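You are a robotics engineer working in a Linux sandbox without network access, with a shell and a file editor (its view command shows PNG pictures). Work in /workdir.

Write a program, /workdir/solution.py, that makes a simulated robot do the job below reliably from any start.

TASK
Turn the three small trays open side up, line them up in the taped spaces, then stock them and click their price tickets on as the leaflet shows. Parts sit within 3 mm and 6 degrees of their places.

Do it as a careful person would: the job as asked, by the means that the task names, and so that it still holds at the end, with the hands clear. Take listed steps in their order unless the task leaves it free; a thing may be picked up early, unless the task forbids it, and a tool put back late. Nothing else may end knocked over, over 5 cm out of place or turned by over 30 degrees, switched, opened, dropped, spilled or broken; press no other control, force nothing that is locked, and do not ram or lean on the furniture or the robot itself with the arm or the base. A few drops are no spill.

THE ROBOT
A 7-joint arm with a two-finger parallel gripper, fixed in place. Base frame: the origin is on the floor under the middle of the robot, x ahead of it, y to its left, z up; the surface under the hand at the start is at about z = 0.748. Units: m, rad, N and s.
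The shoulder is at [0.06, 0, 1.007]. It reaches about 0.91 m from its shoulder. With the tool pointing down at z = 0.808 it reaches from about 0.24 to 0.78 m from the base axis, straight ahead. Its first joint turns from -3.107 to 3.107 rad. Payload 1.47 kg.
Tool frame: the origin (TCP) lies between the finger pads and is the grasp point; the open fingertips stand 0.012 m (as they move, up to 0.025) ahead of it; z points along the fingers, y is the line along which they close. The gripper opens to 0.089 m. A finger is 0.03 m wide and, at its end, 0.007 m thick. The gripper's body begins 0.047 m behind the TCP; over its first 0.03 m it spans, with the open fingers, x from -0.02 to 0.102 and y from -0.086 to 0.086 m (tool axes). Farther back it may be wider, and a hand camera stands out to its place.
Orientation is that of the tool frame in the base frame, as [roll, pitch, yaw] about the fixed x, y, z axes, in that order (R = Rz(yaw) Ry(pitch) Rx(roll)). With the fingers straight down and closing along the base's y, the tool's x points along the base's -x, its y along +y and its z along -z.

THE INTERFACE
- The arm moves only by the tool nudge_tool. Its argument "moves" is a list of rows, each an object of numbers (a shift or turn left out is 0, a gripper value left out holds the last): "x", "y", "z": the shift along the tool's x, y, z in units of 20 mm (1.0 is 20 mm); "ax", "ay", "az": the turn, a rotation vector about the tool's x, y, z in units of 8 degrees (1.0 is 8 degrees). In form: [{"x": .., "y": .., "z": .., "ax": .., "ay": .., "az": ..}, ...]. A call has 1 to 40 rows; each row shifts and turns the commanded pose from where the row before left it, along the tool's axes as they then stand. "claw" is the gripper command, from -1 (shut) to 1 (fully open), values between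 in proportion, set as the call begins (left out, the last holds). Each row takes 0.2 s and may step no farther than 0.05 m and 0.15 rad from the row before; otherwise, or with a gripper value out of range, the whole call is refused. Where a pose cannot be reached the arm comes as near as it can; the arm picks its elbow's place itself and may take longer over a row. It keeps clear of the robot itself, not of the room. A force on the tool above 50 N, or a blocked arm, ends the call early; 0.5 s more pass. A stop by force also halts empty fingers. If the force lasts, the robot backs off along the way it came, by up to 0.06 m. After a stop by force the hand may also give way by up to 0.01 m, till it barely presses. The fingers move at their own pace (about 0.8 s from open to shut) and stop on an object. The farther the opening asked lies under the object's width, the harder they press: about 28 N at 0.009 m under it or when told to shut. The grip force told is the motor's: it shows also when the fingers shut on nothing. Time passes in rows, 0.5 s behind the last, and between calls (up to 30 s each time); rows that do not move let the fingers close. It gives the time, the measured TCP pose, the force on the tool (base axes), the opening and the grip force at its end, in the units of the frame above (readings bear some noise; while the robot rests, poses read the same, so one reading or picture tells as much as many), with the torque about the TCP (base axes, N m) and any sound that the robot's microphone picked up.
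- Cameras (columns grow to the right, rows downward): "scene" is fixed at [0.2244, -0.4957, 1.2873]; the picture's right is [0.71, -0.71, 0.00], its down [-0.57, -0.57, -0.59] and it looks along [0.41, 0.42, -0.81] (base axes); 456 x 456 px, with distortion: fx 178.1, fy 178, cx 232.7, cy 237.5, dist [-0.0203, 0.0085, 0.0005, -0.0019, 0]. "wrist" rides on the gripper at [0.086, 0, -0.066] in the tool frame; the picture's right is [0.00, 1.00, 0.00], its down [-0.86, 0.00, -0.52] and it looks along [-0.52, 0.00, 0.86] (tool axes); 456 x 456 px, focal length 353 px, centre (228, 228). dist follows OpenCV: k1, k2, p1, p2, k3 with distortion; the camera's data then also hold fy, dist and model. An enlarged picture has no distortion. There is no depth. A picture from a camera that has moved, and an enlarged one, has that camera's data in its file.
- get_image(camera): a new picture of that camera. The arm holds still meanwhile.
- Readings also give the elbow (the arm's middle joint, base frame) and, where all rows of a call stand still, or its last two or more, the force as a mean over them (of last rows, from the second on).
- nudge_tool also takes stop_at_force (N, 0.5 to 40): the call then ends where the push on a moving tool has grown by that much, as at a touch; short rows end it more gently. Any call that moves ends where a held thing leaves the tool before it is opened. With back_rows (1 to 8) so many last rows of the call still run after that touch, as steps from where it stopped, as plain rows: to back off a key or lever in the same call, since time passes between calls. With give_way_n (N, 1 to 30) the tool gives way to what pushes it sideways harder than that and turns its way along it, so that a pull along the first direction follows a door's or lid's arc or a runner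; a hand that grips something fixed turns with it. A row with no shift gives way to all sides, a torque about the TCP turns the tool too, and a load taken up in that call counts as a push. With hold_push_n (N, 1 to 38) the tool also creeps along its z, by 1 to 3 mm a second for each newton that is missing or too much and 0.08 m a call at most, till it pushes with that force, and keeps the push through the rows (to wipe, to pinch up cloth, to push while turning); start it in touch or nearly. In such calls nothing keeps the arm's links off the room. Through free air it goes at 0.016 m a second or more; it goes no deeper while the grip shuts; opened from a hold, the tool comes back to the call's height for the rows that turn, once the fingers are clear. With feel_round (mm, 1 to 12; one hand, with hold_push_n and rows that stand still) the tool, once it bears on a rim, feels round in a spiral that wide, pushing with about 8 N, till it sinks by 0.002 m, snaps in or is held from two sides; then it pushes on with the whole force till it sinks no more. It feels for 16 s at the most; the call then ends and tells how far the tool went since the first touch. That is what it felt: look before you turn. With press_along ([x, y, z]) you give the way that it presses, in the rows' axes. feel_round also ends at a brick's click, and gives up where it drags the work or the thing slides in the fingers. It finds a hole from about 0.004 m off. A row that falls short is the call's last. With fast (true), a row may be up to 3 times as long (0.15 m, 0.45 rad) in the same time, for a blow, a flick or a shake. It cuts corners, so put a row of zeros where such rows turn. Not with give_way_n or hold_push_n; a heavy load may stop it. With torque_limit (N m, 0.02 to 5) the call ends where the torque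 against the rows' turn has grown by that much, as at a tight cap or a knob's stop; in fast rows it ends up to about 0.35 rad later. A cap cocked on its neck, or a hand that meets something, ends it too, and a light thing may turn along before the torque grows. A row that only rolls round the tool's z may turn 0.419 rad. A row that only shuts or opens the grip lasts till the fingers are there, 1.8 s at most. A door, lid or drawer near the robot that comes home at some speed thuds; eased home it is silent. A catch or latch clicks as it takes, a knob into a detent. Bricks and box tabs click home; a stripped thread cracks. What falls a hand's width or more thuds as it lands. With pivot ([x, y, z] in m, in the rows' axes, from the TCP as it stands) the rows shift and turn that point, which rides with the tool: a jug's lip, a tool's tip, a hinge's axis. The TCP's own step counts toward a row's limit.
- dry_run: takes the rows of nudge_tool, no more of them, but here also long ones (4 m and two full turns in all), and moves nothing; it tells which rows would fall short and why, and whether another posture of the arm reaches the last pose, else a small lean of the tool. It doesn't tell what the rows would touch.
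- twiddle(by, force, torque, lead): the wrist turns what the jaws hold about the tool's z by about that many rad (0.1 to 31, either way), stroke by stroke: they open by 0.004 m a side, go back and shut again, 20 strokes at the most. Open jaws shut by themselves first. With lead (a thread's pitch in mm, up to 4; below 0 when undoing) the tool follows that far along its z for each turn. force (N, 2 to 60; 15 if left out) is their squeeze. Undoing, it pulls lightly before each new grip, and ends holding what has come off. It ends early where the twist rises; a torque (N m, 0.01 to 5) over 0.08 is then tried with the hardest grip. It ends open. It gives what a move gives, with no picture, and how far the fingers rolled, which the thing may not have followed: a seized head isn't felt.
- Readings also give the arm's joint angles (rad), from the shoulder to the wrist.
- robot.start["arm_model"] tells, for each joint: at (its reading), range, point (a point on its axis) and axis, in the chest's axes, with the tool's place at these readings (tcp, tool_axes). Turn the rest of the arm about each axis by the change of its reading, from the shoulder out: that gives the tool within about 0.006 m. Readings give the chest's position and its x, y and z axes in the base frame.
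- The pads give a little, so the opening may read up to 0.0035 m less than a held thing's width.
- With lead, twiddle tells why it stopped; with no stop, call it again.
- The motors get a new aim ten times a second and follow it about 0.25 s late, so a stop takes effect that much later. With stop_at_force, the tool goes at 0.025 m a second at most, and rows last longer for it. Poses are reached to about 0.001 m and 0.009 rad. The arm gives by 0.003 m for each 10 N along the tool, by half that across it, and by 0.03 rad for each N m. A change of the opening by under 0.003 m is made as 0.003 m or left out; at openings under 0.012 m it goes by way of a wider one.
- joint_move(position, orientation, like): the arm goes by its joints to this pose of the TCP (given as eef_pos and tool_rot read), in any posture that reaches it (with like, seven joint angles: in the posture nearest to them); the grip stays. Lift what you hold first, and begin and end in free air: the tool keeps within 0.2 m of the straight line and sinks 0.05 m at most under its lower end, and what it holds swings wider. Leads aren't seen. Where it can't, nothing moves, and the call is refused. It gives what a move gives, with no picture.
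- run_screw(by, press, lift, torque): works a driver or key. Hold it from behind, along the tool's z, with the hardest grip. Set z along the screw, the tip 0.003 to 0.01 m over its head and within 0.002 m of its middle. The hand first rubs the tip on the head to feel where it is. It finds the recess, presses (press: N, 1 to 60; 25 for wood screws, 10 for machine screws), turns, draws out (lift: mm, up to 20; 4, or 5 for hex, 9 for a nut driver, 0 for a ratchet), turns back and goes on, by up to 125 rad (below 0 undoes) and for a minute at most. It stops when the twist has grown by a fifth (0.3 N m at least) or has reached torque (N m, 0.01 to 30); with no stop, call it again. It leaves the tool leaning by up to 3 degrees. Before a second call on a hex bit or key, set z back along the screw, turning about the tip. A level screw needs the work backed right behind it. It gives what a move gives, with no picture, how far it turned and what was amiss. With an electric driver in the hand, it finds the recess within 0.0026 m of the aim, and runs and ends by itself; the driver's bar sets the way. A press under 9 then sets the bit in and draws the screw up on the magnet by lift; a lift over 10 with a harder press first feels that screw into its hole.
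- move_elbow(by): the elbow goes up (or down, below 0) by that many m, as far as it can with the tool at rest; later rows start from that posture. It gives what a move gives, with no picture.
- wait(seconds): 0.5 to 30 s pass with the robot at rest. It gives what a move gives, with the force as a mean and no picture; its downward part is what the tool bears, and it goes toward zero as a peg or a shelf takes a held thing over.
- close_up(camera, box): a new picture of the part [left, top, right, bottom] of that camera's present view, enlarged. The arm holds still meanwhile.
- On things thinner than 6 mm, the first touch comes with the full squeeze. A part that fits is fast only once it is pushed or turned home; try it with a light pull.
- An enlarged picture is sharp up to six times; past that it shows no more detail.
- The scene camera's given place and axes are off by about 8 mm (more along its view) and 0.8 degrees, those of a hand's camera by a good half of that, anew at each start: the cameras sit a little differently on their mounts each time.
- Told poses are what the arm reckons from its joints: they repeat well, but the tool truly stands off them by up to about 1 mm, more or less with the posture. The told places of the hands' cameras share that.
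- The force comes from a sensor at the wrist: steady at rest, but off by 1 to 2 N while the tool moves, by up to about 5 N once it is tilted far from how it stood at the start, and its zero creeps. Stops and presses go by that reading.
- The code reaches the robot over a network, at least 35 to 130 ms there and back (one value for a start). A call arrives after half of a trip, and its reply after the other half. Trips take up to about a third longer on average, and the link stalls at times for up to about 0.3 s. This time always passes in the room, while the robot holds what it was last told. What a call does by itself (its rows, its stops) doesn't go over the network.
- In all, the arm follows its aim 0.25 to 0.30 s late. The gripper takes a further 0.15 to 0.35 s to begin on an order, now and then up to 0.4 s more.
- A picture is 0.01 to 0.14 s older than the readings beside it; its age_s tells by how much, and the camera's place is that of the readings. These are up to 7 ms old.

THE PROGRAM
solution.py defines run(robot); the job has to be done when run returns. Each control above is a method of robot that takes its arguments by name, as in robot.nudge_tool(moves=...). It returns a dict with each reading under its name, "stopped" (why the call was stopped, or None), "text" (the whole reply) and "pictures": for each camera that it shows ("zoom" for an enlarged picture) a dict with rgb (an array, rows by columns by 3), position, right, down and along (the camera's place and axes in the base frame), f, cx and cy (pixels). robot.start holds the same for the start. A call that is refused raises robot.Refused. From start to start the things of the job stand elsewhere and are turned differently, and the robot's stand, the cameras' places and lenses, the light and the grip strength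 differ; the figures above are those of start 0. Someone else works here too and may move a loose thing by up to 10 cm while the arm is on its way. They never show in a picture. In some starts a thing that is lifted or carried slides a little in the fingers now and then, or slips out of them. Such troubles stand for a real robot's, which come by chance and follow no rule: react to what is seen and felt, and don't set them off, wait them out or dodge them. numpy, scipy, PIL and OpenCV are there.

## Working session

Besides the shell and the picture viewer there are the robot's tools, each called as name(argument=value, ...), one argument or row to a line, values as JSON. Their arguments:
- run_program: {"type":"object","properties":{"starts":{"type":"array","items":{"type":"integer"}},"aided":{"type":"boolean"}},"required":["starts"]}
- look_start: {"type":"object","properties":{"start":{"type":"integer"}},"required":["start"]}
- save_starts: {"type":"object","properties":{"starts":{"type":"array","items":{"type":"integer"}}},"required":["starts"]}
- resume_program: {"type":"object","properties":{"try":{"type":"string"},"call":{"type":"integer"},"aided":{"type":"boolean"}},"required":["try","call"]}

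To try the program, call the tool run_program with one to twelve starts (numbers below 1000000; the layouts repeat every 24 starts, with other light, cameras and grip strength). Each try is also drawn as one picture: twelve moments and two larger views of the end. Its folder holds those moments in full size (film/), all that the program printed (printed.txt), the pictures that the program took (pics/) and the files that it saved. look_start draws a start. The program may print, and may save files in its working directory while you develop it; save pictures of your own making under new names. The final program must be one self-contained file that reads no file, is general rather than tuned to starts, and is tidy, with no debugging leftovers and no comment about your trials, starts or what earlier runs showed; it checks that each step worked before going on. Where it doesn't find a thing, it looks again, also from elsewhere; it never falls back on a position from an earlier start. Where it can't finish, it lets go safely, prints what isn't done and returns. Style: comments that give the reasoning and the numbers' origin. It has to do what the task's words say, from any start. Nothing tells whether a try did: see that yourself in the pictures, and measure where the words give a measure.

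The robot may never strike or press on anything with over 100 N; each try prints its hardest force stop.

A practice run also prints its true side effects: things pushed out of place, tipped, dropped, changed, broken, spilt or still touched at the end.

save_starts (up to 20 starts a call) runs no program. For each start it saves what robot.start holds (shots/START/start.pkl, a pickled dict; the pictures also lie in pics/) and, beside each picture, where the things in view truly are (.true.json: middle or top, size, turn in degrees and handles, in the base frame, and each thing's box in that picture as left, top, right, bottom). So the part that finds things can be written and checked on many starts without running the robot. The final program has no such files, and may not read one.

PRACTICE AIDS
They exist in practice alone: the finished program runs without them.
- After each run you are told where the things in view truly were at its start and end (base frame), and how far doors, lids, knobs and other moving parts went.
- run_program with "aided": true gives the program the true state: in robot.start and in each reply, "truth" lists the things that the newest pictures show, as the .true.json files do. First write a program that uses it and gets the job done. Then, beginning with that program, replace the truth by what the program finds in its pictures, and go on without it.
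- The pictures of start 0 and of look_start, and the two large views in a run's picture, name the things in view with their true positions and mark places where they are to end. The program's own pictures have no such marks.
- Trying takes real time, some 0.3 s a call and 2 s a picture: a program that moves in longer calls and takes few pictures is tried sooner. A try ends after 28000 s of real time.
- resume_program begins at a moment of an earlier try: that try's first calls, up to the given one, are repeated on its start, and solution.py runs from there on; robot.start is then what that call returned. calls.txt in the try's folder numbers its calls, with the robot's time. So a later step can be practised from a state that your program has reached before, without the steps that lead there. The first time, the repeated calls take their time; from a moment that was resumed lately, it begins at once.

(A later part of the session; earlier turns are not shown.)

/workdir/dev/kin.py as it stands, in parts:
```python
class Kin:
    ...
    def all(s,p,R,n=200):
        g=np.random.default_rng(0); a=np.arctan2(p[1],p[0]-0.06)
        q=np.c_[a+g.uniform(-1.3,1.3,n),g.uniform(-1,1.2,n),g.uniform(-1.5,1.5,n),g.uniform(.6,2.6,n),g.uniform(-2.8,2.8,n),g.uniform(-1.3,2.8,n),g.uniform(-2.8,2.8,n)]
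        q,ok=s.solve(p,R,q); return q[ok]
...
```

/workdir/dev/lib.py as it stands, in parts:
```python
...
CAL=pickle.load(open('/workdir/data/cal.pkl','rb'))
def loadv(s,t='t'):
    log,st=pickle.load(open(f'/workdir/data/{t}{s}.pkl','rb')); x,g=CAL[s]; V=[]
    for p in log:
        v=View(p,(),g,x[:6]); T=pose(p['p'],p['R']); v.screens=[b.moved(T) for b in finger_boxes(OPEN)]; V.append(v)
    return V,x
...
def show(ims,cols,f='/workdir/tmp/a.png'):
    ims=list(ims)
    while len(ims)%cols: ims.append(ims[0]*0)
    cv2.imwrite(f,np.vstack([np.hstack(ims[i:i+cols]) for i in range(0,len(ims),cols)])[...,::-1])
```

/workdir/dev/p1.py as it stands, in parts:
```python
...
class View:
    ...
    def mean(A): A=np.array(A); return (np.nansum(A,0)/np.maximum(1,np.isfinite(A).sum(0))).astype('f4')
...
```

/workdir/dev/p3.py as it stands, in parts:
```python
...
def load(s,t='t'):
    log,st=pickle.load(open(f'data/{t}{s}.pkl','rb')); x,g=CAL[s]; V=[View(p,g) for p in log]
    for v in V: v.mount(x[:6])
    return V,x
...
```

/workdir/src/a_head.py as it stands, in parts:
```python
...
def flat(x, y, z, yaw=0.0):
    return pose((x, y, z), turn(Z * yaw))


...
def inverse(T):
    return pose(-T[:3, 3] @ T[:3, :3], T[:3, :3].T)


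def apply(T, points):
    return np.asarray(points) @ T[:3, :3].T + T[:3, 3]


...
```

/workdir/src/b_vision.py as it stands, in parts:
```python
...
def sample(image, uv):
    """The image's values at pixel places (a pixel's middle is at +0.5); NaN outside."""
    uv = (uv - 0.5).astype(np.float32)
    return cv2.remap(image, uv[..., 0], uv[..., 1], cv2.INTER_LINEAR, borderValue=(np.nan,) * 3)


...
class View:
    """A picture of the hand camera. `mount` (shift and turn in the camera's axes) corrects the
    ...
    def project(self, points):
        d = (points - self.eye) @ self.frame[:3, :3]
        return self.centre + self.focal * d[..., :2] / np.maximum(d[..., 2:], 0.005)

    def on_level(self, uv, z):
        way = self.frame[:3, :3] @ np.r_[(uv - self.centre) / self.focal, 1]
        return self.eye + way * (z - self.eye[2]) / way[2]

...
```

```bash
cd /workdir; sed -n '/^def run/,$p' runs/010_start0/solution.py; grep -v "^ik" runs/010_start0/printed.txt | head -20 | cut -c1-220; grep -v "^ik" runs/012_start0/printed.txt | cut -c1-260 | head -60
```

```text
def run(robot):
    a=Arm(robot); k=Kin(robot.start)
    np.set_printoptions(precision=4,suppress=True,linewidth=150)
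    v=np.array([0.3533,-0.109,5.9*D]); Z=np.array([0,0,1.])
    jmove(a,k,np.array([v[0],v[1],0.84]),down(v[2]),None)
    a.go([v[0],v[1],0.829],step=0.005)
    a.go([v[0],v[1],0.8285],step=0.005,hold_push_n=8)
    a.go([0.370,-0.105,a.p[2]],down(-1*D),step=0.003,hold_push_n=8)
    a.go(a.p+[0,0,0.1]); jmove(a,k,*campose([0.40,-0.105,1.15],np.pi),None)
    v=fittray([fix(a.pic())],[0.37,-0.105,0*D])
    n=np.array([np.cos(v[2]),np.sin(v[2]),0]); c=np.array([v[0],v[1],0.755])
    def hand(tip,pitch,gap):
        R=side(v[2]+np.pi,pitch,1); up=R[:,1]*np.sign(R[2,1])
        return tip+up*gap/2-R[:,2]*tipz(gap),R
    P=47*D; G=0.0887
    tip=c+n*(0.082+0.004)+Z*(0.007*np.cos(P)+0.0015)
    p,R=hand(tip,P,G)
    jmove(a,k,p+Z*0.10,R,None)
    a.go(p+Z*0.01,R); a.go(p,R,step=0.005); a.pic()
    tip=tip-n*0.013
    a.go(*hand(tip,P,G),step=0.003); a.pic()
    piv=c-n*0.0836
    def rim(phi):
        if phi<14*D: return c+n*(-0.022+0.104*np.cos(phi)-0.014*np.sin(phi))+Z*(0.104*np.sin(phi)+0.014*np.cos(phi))
        return piv+n*0.164*np.cos(phi)+Z*0.164*np.sin(phi)
    def at(phi,pitch,gap,depth,lift=0):
        z=side(v[2]+np.pi,pitch*D,1)[:,2]
        return hand(rim(phi*D)+Z*lift+z*0.011-n*depth,pitch*D,gap)
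    for f,pt,dp in ((5,43,0.002),(10,38,0.004),(15,33,0.008),(22,30,0.016),(30,30,0.022),(40,30,0.025),(50,30,0.025)):
        a.go(*at(f,pt,G,dp),step=0.006); a.pic()
    szoom(a,c+Z*0.05,45)
jm 47.1 None [ 0.   0.4 -0.3] [-0.353, -0.314, -0.003, 2.768, -0.002, 0.689, -0.457]
go [ 0.3533 -0.109   0.829 ] err [-0.2  0.3 -0.2] [0.09 0.01 0.  ] F [0.3, -0.3, 0.1] M [0.05, 0.05, 0.0] gap 0.0887 
go [ 0.3533 -0.109   0.8285] err [ 0.1 -0.1 -0.6] [-0.01 -0.12  0.  ] F [-2.3, 0.4, 7.1] M [0.1, 0.1, 0.0] gap 0.0892 
go [ 0.37   -0.105   0.8279] err [ 0.2 -0.7  0. ] [ 0.03 -0.   -0.09] F [-1.7, -1.4, 6.7] M [-0.03, 0.04, 0.0] gap 0.0887 
go [ 0.3702 -0.1057  0.9279] err [-0.6  1.5 -4.2] [ 0.03 -0.12 -0.09] F [-0.2, 0.0, -0.1] M [0.03, -0.02, -0.01] gap 0.0887 
jm 57.3 None [-0.5  0.  -0.2] [-1.052, -0.485, 0.264, 2.292, -2.539, -0.997, 2.101]
tray [ 0.3686 -0.1057] -0.10511386270329304 0.2617970067364833
jm 61.8 None [-0.1  1.  -0.3] [-0.216, 0.405, 0.031, 1.749, -0.14, 1.728, 1.419]
go [ 0.4304 -0.1058  0.8103] err [-0.1  0.1 -0.2] [0.   0.12 0.09] F [-0.6, 0.4, -1.2] M [-0.04, 0.06, 0.04] gap 0.0887 
go [ 0.4304 -0.1058  0.8003] err [-0.1  0.1 -0.4] [0.   0.01 0.21] F [-0.6, 0.4, -0.9] M [-0.03, 0.03, 0.05] gap 0.0887 
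go [ 0.4174 -0.1057  0.8003] err [ 0.  -0.2 -0.1] [-0.   -0.11  0.21] F [-0.2, 0.6, -1.3] M [-0.03, 0.1, 0.05] gap 0.0887 
go [ 0.4175 -0.1057  0.8111] err [0.3 0.1 0.1] [-0.   -0.21  0.09] F [-0.4, 0.4, -1.2] M [-0.03, 0.07, 0.05] gap 0.0887 
go [ 0.4161 -0.1057  0.8224] err [ 0.1  0.1 -0.1] [0.   0.12 0.09] F [-0.8, 0.7, -1.5] M [-0.03, 0.08, 0.08] gap 0.0887 
go [ 0.4121 -0.1057  0.8352] err [ 0.6 -0.3 -0.1] [-0.   -0.19  0.09] F [-0.5, 0.8, -1.8] M [-0.05, 0.12, 0.1] gap 0.0887 
go [ 0.3998 -0.1057  0.8553] err [-0.1 -0.1 -0.5] [-0.   -0.09  0.09] F [-0.5, 1.1, -1.8] M [-0.06, 0.16, 0.14] gap 0.0887 
go [ 0.3838 -0.1057  0.8759] err [ 0.4  0.1 -0.2] [-0.   -0.09  0.09] F [-0.5, 0.6, -1.7] M [-0.03, 0.15, 0.07] gap 0.0887 
go [ 0.3644 -0.1056  0.8993] err [ 0.2 -0.2 -0.3] [-0.   -0.09  0.09] F [-0.7, 0.7, -1.9] M [-0.04, 0.16, 0.09] gap 0.0887 
go [ 0.3441 -0.1056  0.9195] err [ 0.2  0.  -0. ] [-0.   -0.09  0.09] F [-0.5, 0.8, -1.4] M [-0.03, 0.14, 0.09] gap 0.0887 
[ 0.375  -0.1058  0.886 ]
go [ 0.3581 -0.1058  0.912 ] err [ 0.2  0.1 -0.1] [-0.   -0.09 -0.01] F [-0.8, 1.1, -1.2] M [-0.07, 0.08, 0.15] gap 0.0615 
go [ 0.3679 -0.1058  0.9027] err [0.1 0.1 0.4] [ 0.    0.02 -0.01] F [-0.8, 0.7, -1.4] M [-0.04, 0.11, 0.09] gap 0.0355 
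time_s: 81.0
eef_pos: [0.3666, -0.1057, 0.905]
tool_rot: [2.07, 0.0, -1.573]
wrist_force: [-2.8, 0.9, 4.2]
mean force: [-1.94, 0.88, 1.66]
moment: [-0.05, 0.91, 0.09]
finger_gap: 0.0227
finger_force: 27.2
joint angles: [-0.141, 0.478, -0.058, 1.773, -0.166, 1.948, 1.395]
elbow: [0.2389, -0.0278, 1.2428]
joints allow a turn about the tool's z of: [1.745, -5.76]
chest position: [-0.0, 0.0001, 1.007]
chest axes: [[1.0, 0.0, 0.0001], [0.0, 1.0, 0.0], [-0.0001, 0.0, 1.0]]
go [ 0.3679 -0.1058  0.9107] err [-1.5  0.1  1.8] [-0.11  1.23 -0.13] F [-2.9, 1.0, 4.0] M [-0.07, 0.79, 0.09] gap 0.018 
go [ 0.3679 -0.1058  0.9187] err [ 0.1  0.5 -0.1] [ 0.    0.14 -0.01] F [-0.5, 0.9, -2.2] M [-0.05, 0.13, 0.11] gap 0.0027 
go [ 0.3679 -0.1058  0.9267] err [ 0.2 -0.1  0.3] [-0.   -0.09 -0.01] F [-0.8, 0.8, -2.2] M [-0.04, 0.11, 0.1] gap 0.0027 
go [ 0.3679 -0.1058  0.9347] err [-0.2  0.2  0.1] [-0.   -0.09 -0.01] F [-0.7, 0.6, -2.4] M [-0.03, 0.15, 0.08] gap 0.0027 
go [ 0.3204 -0.1055  0.9049] err [0.5 0.4 0.1] [-0.11  0.11 -0.13] F [0.5, -0.4, -0.1] M [0.07, 0.13, 0.01] gap 0.0027 
go [ 0.3204 -0.1055  0.8129] err [ 0.5 -0.2  0.3] [-0.17 -0.47 -0.13] F [0.9, -0.6, 1.0] M [-0.08, -0.09, 0.0] gap 0.0027 
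STOP stopped in row 5: the force on the tool changed by as much as was aske
go [ 0.3204 -0.1055  0.8009] err [ 0.5 -0.4  8.7] [-0.4  -1.1  -0.18] F [0.8, -0.5, 1.5] M [-0.1, -0.14, 0.0] gap 0.0032 
time_s: 94.6
eef_pos: [0.3209, -0.1059, 0.8096]
tool_rot: [-2.913, -0.007, -1.574]
wrist_force: [0.8, -0.5, 1.5]
moment: [-0.1, -0.14, 0.0]
finger_gap: 0.0032
finger_force: 24.7
joint angles: [-0.234, -0.468, -0.26, 3.077, -0.058, 0.312, 1.147]
elbow: [-0.0269, 0.007, 1.2908]
joints allow a turn about the tool's z of: [2.443, -5.061]
chest position: [0.0001, 0.0001, 1.007]
chest axes: [[1.0, 0.0, 0.0], [0.0, 1.0, 0.0], [0.0, 0.0, 1.0]]
stopped in row 5: the force on the tool changed by as much as was asked; the commanded pose now lies on the row's line, as far along as the tool got
go [ 0.3084 -0.1059  0.8683] err [-0.5  0.4 -1. ] [-0.11 -0.12 -0.18] F [0.1, -0.4, 0.4] M [0.06, 0.05, -0.01] gap 0.016 
go [ 0.3084 -0.1059  0.9183] err [-0.5  0.2 -0.4] [-0.   -0.18 -0.18] F [0.4, -0.3, 0.3] M [0.04, 0.07, -0.01] gap 0.0887 
jm 102.7 None [-0.2 -0.2 -0.7] [-1.094, -0.473, 0.29, 2.442, -2.45, -0.88, 1.953]
tray [ 0.3986 -0.1062] -0.19733075063053834 0.24737978934588573
```

```bash
cd /workdir; cat > dev/p6.py <<'E'
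exec(open('dev/lib.py').read())
V,x=loadv(8); 
log,st=pickle.load(open('data/s8.pkl','rb')); 
ims=[np.clip(cv2.resize(V[i].rgb,None,fx=1.33,fy=1.33),0,255).astype('u1') for i in (0,1,3,10,12)]
ims.append(cv2.resize(st['pictures']['scene']['rgb'][80:240,90:250],ims[0].shape[:2],interpolation=cv2.INTER_CUBIC))
show(ims,3)
E
python3 dev/p6.py
```

```text
(no output)
```

View /workdir/tmp/a.png

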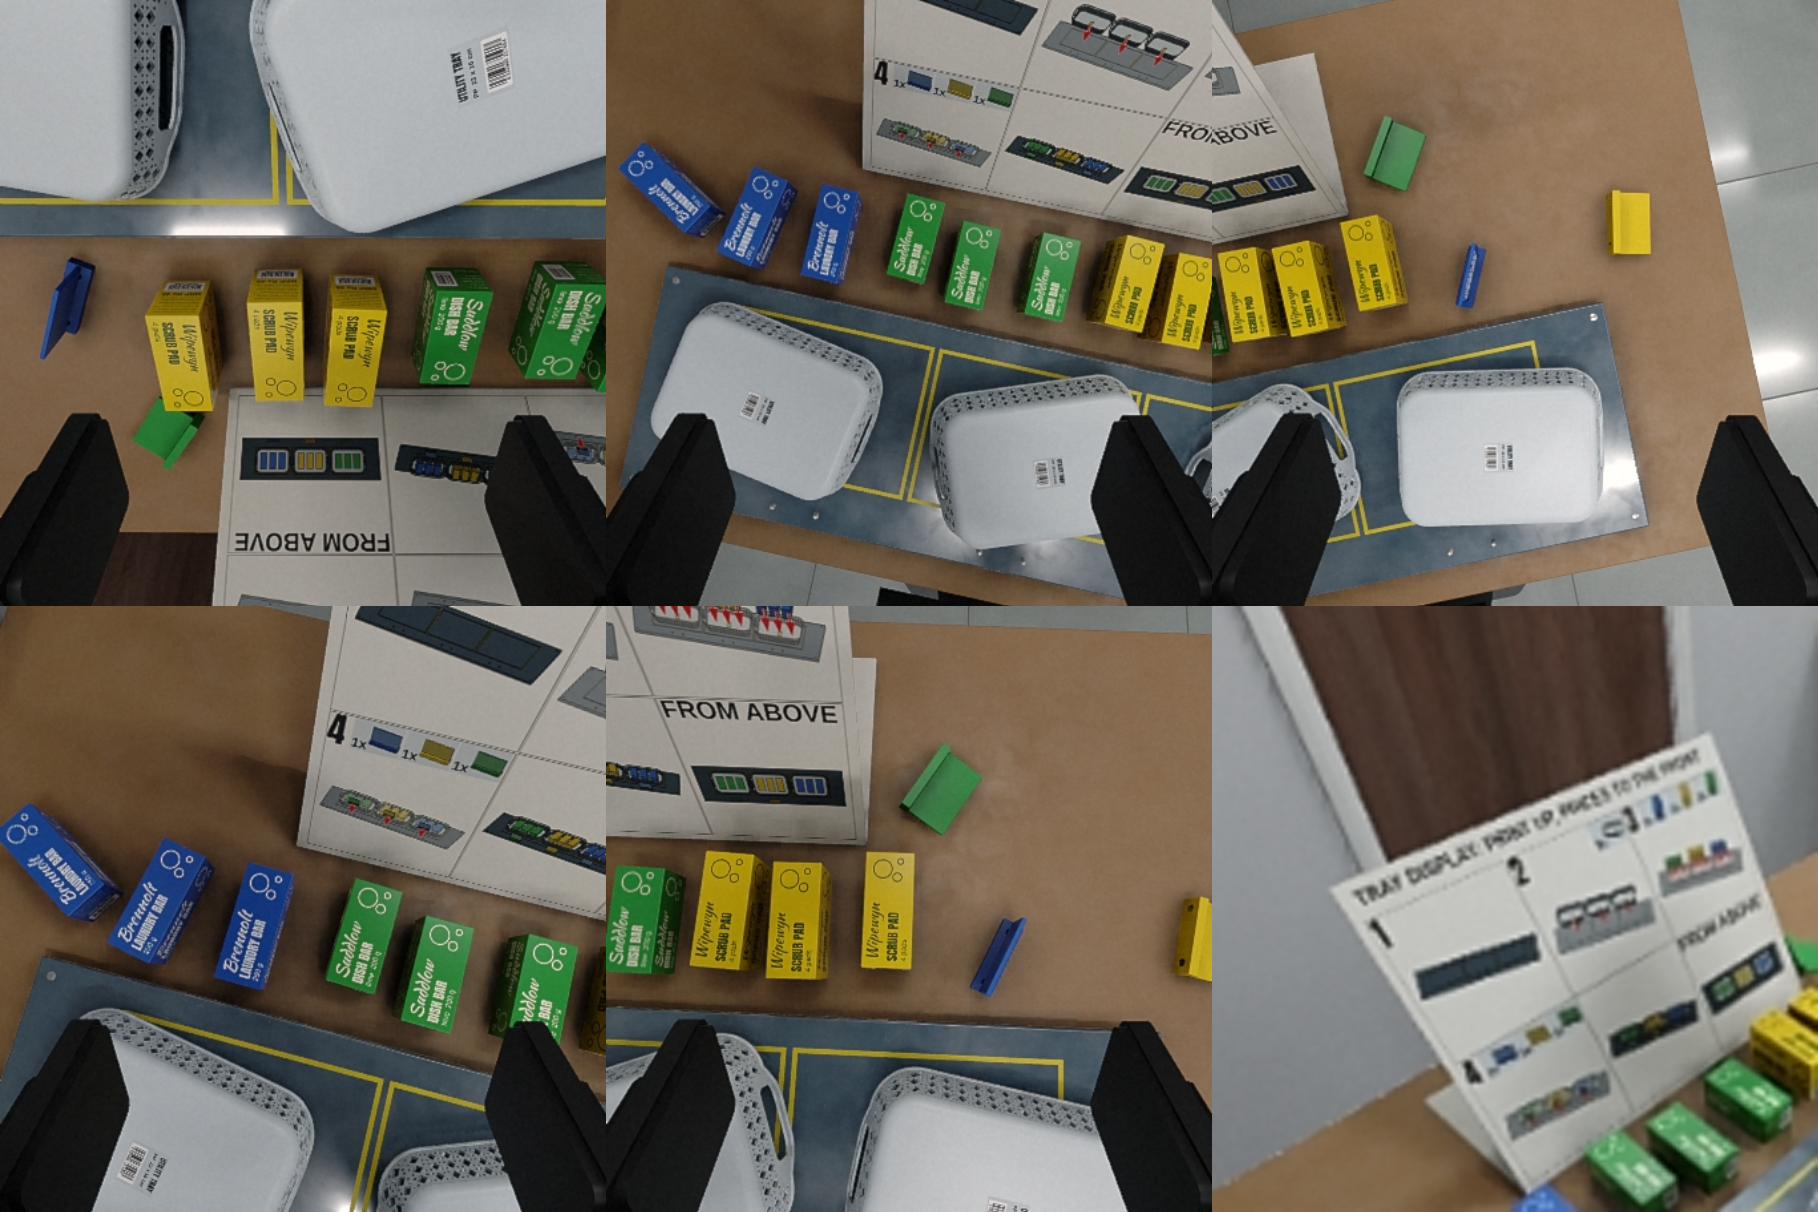

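```bash
cd /workdir; cat > dev/p7.py <<'E'
exec(open('dev/lib.py').read())
V,x=loadv(8); k=1.33
def L(i,u,v,z=0.74): return V[i].on_level(np.array([u%606,v%606])/k,z)
A=L(10,297,846); B=L(12,868,843); print('corners',A*1e3,B*1e3,L(12,877,659)*1e3,L(1,863,168)*1e3,L(3,1349,215)*1e3,L(3,1313,53)*1e3)
def ray(i,u,v): return L(i,u,v)-V[i].eye
for i,u,v,y in ((3,1214,10,B[1]),(12,849,607,B[1]),(10,335,607,A[1])):
    d=ray(i,u,v); P=V[i].eye+d*(y-V[i].eye[1])/d[1]; print(P*1e3)
st=pickle.load(open('data/s8.pkl','rb'))[1]; p=st['pictures']['scene']
for u,v,y in ((1331,884,A[1]),(1706,735,B[1]),(1512,1190,A[1])):
    uv=np.array([(u-1212)/606*160+90,(v-606)/606*160+80]); d=np.array(p['along'])+((uv[0]-p['cx'])*np.array(p['right'])+(uv[1]-p['cy'])*np.array(p['down']))/p['f']; e=np.array(p['position']); print('scene',(e+d*(y-e[1])/d[1])*1e3)
# studs: average of rectified patches over starts and views
acc=[];accz=[]
for s in range(20):
    V,x=loadv(s); T=flat(x[6],x[7],x[9],x[8]); 
    log,_=pickle.load(open(f'data/s{s}.pkl','rb')); W=[View(p,(),CAL[s][1],x[:6]) for p in log[4:]]
    for v in W+V[4:9]:
      for kk in (-1,0,1):
        g=np.stack(np.meshgrid(np.arange(-0.11,-0.15,-0.0001),kk*0.238+np.arange(0.04,-0.04,-0.0001),[0.0],indexing='ij'),-1)[:,:,0]
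        e=apply(inverse(T),v.eye)
        im=sample(v.rgb,v.project(apply(T,g)))
        if np.isfinite(im).all() and np.median(im[...,2]-im[...,0])>5 and np.percentile(im,90)<150 and np.percentile(im,5)>45 and abs(e[1]-kk*0.238)<0.13: acc.append(im); accz.append(e-[0,kk*.238,0])
print(len(acc),np.mean(accz,0))
m=np.mean(acc,0); cv2.imwrite('tmp/a.png',np.clip((m-m.min())/np.ptp(m)*255,0,255).astype('u1')[...,::-1])
E
python3 dev/p7.py
```

```text
corners [672.14 340.92 740.  ] [676.69 -79.8  740.  ] [867.47 -78.23 740.  ] [673.65 341.95 740.  ] [674.54 -78.43 740.  ] [868.19 -76.16 740.  ]
[784.43 -79.8  950.29]
[769.4  -79.8  921.13]
[776.97 340.92 914.07]
scene [880.63 340.92 973.18]
scene [865.99 -79.8  979.96]
scene [765.05 340.92 653.27]
23 [0.02 0.   0.3 ]
```

View /workdir/tmp/a.png

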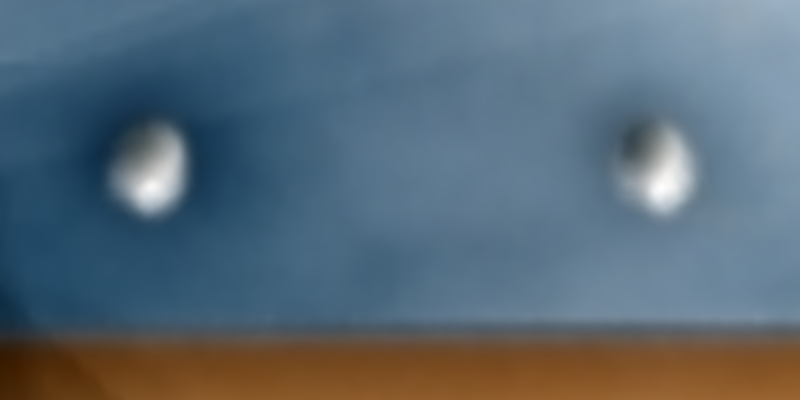

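```bash
cd /workdir; ls -la . src dev data | head -120; cat src/a_head.py
```

```text
.:
total 52
drwxr-xr-x 10 agent agent  4096 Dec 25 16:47 .
drwxr-xr-x 22 root  root   4096 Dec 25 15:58 ..
drwxr-xr-x  2 agent agent  4096 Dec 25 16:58 data
drwxr-xr-x  2 agent agent  4096 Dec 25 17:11 dev
drwxr-xr-x  2 agent agent  4096 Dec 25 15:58 pics
drwxr-xr-x 54 agent agent  4096 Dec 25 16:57 runs
drwxr-xr-x 22 agent agent  4096 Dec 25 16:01 shots
-rw-r--r--  1 agent agent 10632 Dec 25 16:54 solution.py
drwxr-xr-x  2 agent agent  4096 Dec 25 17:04 src
drwxr-xr-x  3 agent agent  4096 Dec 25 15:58 start0
drwxr-xr-x  2 agent agent  4096 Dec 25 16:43 tmp

data:
total 280656
drwxr-xr-x  2 agent agent    4096 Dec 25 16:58 .
drwxr-xr-x 10 agent agent    4096 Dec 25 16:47 ..
-rw-r--r--  1 agent agent    4122 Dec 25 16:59 cal.pkl
-rw-r--r--  1 agent agent 4997061 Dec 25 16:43 s0.pkl
-rw-r--r--  1 agent agent 4997062 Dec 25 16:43 s1.pkl
-rw-r--r--  1 agent agent 4997055 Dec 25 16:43 s10.pkl
-rw-r--r--  1 agent agent 4997065 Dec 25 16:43 s11.pkl
-rw-r--r--  1 agent agent 4997064 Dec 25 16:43 s12.pkl
-rw-r--r--  1 agent agent 4997057 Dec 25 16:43 s13.pkl
-rw-r--r--  1 agent agent 4997061 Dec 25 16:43 s14.pkl
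-rw-r--r--  1 agent agent 4997065 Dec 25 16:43 s15.pkl
-rw-r--r--  1 agent agent 4997063 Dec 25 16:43 s16.pkl
-rw-r--r--  1 agent agent 4997055 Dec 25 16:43 s17.pkl
-rw-r--r--  1 agent agent 4997055 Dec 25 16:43 s18.pkl
-rw-r--r--  1 agent agent 4997065 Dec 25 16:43 s19.pkl
-rw-r--r--  1 agent agent 4997065 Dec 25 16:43 s2.pkl
-rw-r--r--  1 agent agent 4997054 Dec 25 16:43 s3.pkl
-rw-r--r--  1 agent agent 4997061 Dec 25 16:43 s4.pkl
-rw-r--r--  1 agent agent 4997062 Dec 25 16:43 s5.pkl
-rw-r--r--  1 agent agent 4997063 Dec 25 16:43 s6.pkl
-rw-r--r--  1 agent agent 4997047 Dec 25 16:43 s7.pkl
-rw-r--r--  1 agent agent 4997056 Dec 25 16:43 s8.pkl
-rw-r--r--  1 agent agent 4997065 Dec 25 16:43 s9.pkl
-rw-r--r--  1 agent agent 9367854 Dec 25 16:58 t0.pkl
-rw-r--r--  1 agent agent 9367855 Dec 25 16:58 t1.pkl
-rw-r--r--  1 agent agent 9367848 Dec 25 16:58 t10.pkl
-rw-r--r--  1 agent agent 9367858 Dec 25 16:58 t11.pkl
-rw-r--r--  1 agent agent 9367857 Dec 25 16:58 t12.pkl
-rw-r--r--  1 agent agent 9367850 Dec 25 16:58 t13.pkl
-rw-r--r--  1 agent agent 9367854 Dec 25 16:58 t14.pkl
-rw-r--r--  1 agent agent 9367858 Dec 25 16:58 t15.pkl
-rw-r--r--  1 agent agent 9367856 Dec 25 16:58 t16.pkl
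-rw-r--r--  1 agent agent 9367848 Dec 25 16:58 t17.pkl
-rw-r--r--  1 agent agent 9367848 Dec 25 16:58 t18.pkl
-rw-r--r--  1 agent agent 9367858 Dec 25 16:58 t19.pkl
-rw-r--r--  1 agent agent 9367858 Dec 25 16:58 t2.pkl
-rw-r--r--  1 agent agent 9367847 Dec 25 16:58 t3.pkl
-rw-r--r--  1 agent agent 9367854 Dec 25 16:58 t4.pkl
-rw-r--r--  1 agent agent 9367855 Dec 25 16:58 t5.pkl
-rw-r--r--  1 agent agent 9367856 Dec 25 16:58 t6.pkl
-rw-r--r--  1 agent agent 9367840 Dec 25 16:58 t7.pkl
-rw-r--r--  1 agent agent 9367849 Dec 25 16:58 t8.pkl
-rw-r--r--  1 agent agent 9367858 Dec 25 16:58 t9.pkl

dev:
total 132
drwxr-xr-x  2 agent agent 4096 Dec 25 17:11 .
drwxr-xr-x 10 agent agent 4096 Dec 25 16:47 ..
-rw-r--r--  1 agent agent 2056 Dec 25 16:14 ba.py
-rw-r--r--  1 agent agent 6804 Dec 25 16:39 base.py
-rw-r--r--  1 agent agent  904 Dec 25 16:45 col.py
-rw-r--r--  1 agent agent 1276 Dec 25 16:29 e1.py
-rw-r--r--  1 agent agent  726 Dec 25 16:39 e2.py
-rw-r--r--  1 agent agent 1036 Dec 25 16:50 e3.py
-rw-r--r--  1 agent agent 1036 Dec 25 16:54 e3b.py
-rw-r--r--  1 agent agent  879 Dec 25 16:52 e4.py
-rw-r--r--  1 agent agent 2007 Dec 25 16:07 kin.py
-rw-r--r--  1 agent agent  492 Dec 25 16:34 lf.py
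-rw-r--r--  1 agent agent 1534 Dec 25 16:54 lf2.py
-rw-r--r--  1 agent agent 1224 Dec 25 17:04 lib.py
-rw-r--r--  1 agent agent 1818 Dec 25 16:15 m1.py
-rw-r--r--  1 agent agent 2750 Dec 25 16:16 m2.py
-rw-r--r--  1 agent agent  541 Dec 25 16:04 mont.py
-rw-r--r--  1 agent agent 1057 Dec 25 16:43 mos.py
-rw-r--r--  1 agent agent 4804 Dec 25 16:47 p1.py
-rw-r--r--  1 agent agent 1670 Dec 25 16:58 p2.py
-rw-r--r--  1 agent agent  839 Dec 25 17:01 p3.py
-rw-r--r--  1 agent agent 1933 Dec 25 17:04 p4.py
-rw-r--r--  1 agent agent 1157 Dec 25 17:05 p5.py
-rw-r--r--  1 agent agent  322 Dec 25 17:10 p6.py
-rw-r--r--  1 agent agent 1647 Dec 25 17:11 p7.py
-rw-r--r--  1 agent agent  785 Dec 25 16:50 plates.py
-rw-r--r--  1 agent agent 1080 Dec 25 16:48 r1.py
-rw-r--r--  1 agent agent 1116 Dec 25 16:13 rect.py
-rw-r--r--  1 agent agent  738 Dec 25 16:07 t1.py
-rw-r--r--  1 agent agent  553 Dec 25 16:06 t2.py
-rw-r--r--  1 agent agent 1273 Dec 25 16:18 t3.py

src:
total 32
drwxr-xr-x  2 agent agent  4096 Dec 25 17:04 .
drwxr-xr-x 10 agent agent  4096 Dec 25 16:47 ..
-rw-r--r--  1 agent agent  6153 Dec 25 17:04 a_head.py
-rw-r--r--  1 agent agent 12742 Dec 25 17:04 b_vision.py
"""Sets up the tray display: turns three trays over into their taped spaces, stocks them with
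cartons and clicks the price tickets on.

Every step looks with the hand camera, acts, and looks again; it is repeated until the picture
shows it done. Units are m, rad and N, in the robot's base frame unless a comment says otherwise.
"""
from dataclasses import dataclass, replace
from functools import cached_property
from itertools import product

import cv2
import numpy as np
from scipy.ndimage import gaussian_filter1d
from scipy.optimize import least_squares
from scipy.spatial.transform import Rotation

DEG = np.pi / 180
X, Y, Z = np.eye(3)

# The plate. Sizes were measured with the hand camera, the places of the parts on the leaflet's
# "from above" panel. The plate's frame lies on its top, in the middle of the middle space, with x
# away from the shopper (the robot) and y to the left.
PLATE_TOP = 0.7555                  # first guess only: the height is measured with the tape
PLATE_THICK = 0.0125
PLATE_HALF = (0.130, 0.440)
PLATE_MIDDLE = -0.014
TAPE_HALF = (0.086, 0.114)          # to the middle of the 5 mm tape
SPACE_PITCH = 0.238
STUD_X = -0.1245
WALL_Y = 0.600                      # the bench's left end stands against a wall
SPACES = {"green": 1, "yellow": 0, "blue": -1}      # from left to right, as on the leaflet
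CARTON_PITCH = 0.058

# The parts, measured with the hand camera.
CARTON = {"green": (0.090, 0.044, 0.034), "yellow": (0.096, 0.042, 0.048),
          "blue": (0.100, 0.040, 0.040)}
TRAY_RIM = (0.0821, 0.1124, 0.0378)                 # half width, half length, corner radius
TRAY_BASE = (0.0717, 0.1014, 0.0275)
TRAY_FILLET = 0.0117
TRAY_HEIGHT = 0.0603                # over the handles, on which a tray stands when upside down
HANDLE = 0.014                      # they rise so far above the rim
TRAY_FLOOR = 0.003
TICKET_LENGTH, TICKET_HEIGHT, CARD = 0.070, 0.050, 0.004
FOOT_WIDTH, FOOT_HEIGHT = 0.020, 0.008
# A lying ticket rests on the edge of its foot and the top of its card.
LYING = np.arctan2((FOOT_WIDTH - CARD) / 2, TICKET_HEIGHT - FOOT_HEIGHT)

# The hand camera in the tool frame, and how far it looks back from the tool's z.
CAMERA = np.array([0.086, 0.0, -0.066])
CAMERA_TILT = np.arctan2(0.517, 0.856)
OPEN = 0.0887


# ---------------------------------------------------------------------------------- geometry

def turn(vector):
    return Rotation.from_rotvec(vector).as_matrix()


def pose(place=(0, 0, 0), axes=None):
    """A frame as a 4 x 4 matrix."""
    T = np.eye(4)
    T[:3, 3] = place
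    if axes is not None:
        T[:3, :3] = axes
    return T


def flat(x, y, z, yaw=0.0):
    return pose((x, y, z), turn(Z * yaw))


def spun(vector):
    return pose(axes=turn(vector))


def shifted(T, by):
    return pose(by) @ T


def inverse(T):
    return pose(-T[:3, 3] @ T[:3, :3], T[:3, :3].T)


def apply(T, points):
    return np.asarray(points) @ T[:3, :3].T + T[:3, 3]


def yaw_of(T):
    return np.arctan2(T[1, 0], T[0, 0])


def wrap(angle, period=2 * np.pi):
    return (angle + period / 2) % period - period / 2


def twist(A, B):
    """The turn from A to B as a rotation vector in A's axes."""
    return Rotation.from_matrix(A[:3, :3].T @ B[:3, :3]).as_rotvec()


def between(A, B, part):
    return pose(A[:3, 3] + part * (B - A)[:3, 3], A[:3, :3] @ turn(part * twist(A, B)))


def unit(v):
    return v / (np.linalg.norm(v, axis=-1, keepdims=True) + 1e-12)


SIGNS = np.array(list(product((-1, 1), repeat=3)))


@dataclass
class Box:
    frame: np.ndarray
    half: np.ndarray

    @staticmethod
    def span(low, high):
        low, high = np.array(low, float), np.array(high, float)
        return Box(pose((low + high) / 2), np.abs(high - low) / 2)

    def moved(self, T):
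        return Box(T @ self.frame, self.half)

    def corners(self):
        return apply(self.frame, SIGNS * self.half)

    def distance(self, points):
        """Signed: below zero inside."""
        d = np.abs(apply(inverse(self.frame), points)) - self.half
        return np.linalg.norm(np.maximum(d, 0), axis=-1) + np.minimum(d.max(-1), 0)

    def skin(self, step):
        """Points all over the surface."""
        lines = [np.linspace(-h, h, int(np.ceil(2 * h / step)) + 1) for h in self.half]
        grid = np.stack(np.meshgrid(*lines), -1).reshape(-1, 3)
        return apply(self.frame, grid[np.isclose(np.abs(grid), self.half).any(1)])

    def hides(self, eye, points):
        """Whether the box stands between the eye and each point."""
        back = inverse(self.frame)
        start = apply(back, eye)
        way = apply(back, points) - start
        ends = (np.array([-1, 1])[:, None, None] * self.half - start) / (way + 1e-12)
        enter, leave = ends.min(0).max(-1), ends.max(0).min(-1)
        return (enter < leave) & (enter < 1) & (leave > 0)


def fingertip(gap):
    """How far the fingertips stand ahead of the TCP: they swing on links of 55 mm."""
    return np.sqrt(0.055 ** 2 - (gap / 2 - 0.0089) ** 2) - 0.030


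def finger_boxes(gap):
    """Both fingers in the tool frame: thin tip, pad with its backing, link and knuckle."""
    y, z = gap / 2, fingertip(gap)
    knuckle = 0.057 + 0.33 * gap
    parts = [(0.015, y, y + 0.007, z, z - 0.0085), (0.015, y, y + 0.0125, z - 0.0085, z - 0.036),
             (0.011, y + 0.004, y + 0.023, z - 0.030, z - 0.048),
             (0.015, y + 0.004, y + 0.034, z - 0.048, z - 0.062),
             (0.015, 0.020, knuckle, z - 0.062, -0.095)]
    return [Box.span((-x, side * y0, z0), (x, side * y1, z1))
            for side in (-1, 1) for x, y0, y1, z0, z1 in parts]


# The rest of the hand: the gripper's nose and body, the plug on its back, the camera and its stalk.
HAND_BOXES = [Box.span((-0.020, -0.035, -0.047), (0.020, 0.035, -0.077)),
              Box.span((-0.038, -0.052, -0.077), (0.038, 0.052, -0.150)),
              Box.span((-0.062, -0.022, -0.080), (-0.038, 0.022, -0.135)),
              Box.span((-0.043, -0.043, -0.150), (0.043, 0.043, -0.270)),
              Box.span((0.070, -0.016, -0.054), (0.104, 0.016, -0.095)),
              Box.span((0.038, -0.008, -0.080), (0.090, 0.008, -0.140))]
```

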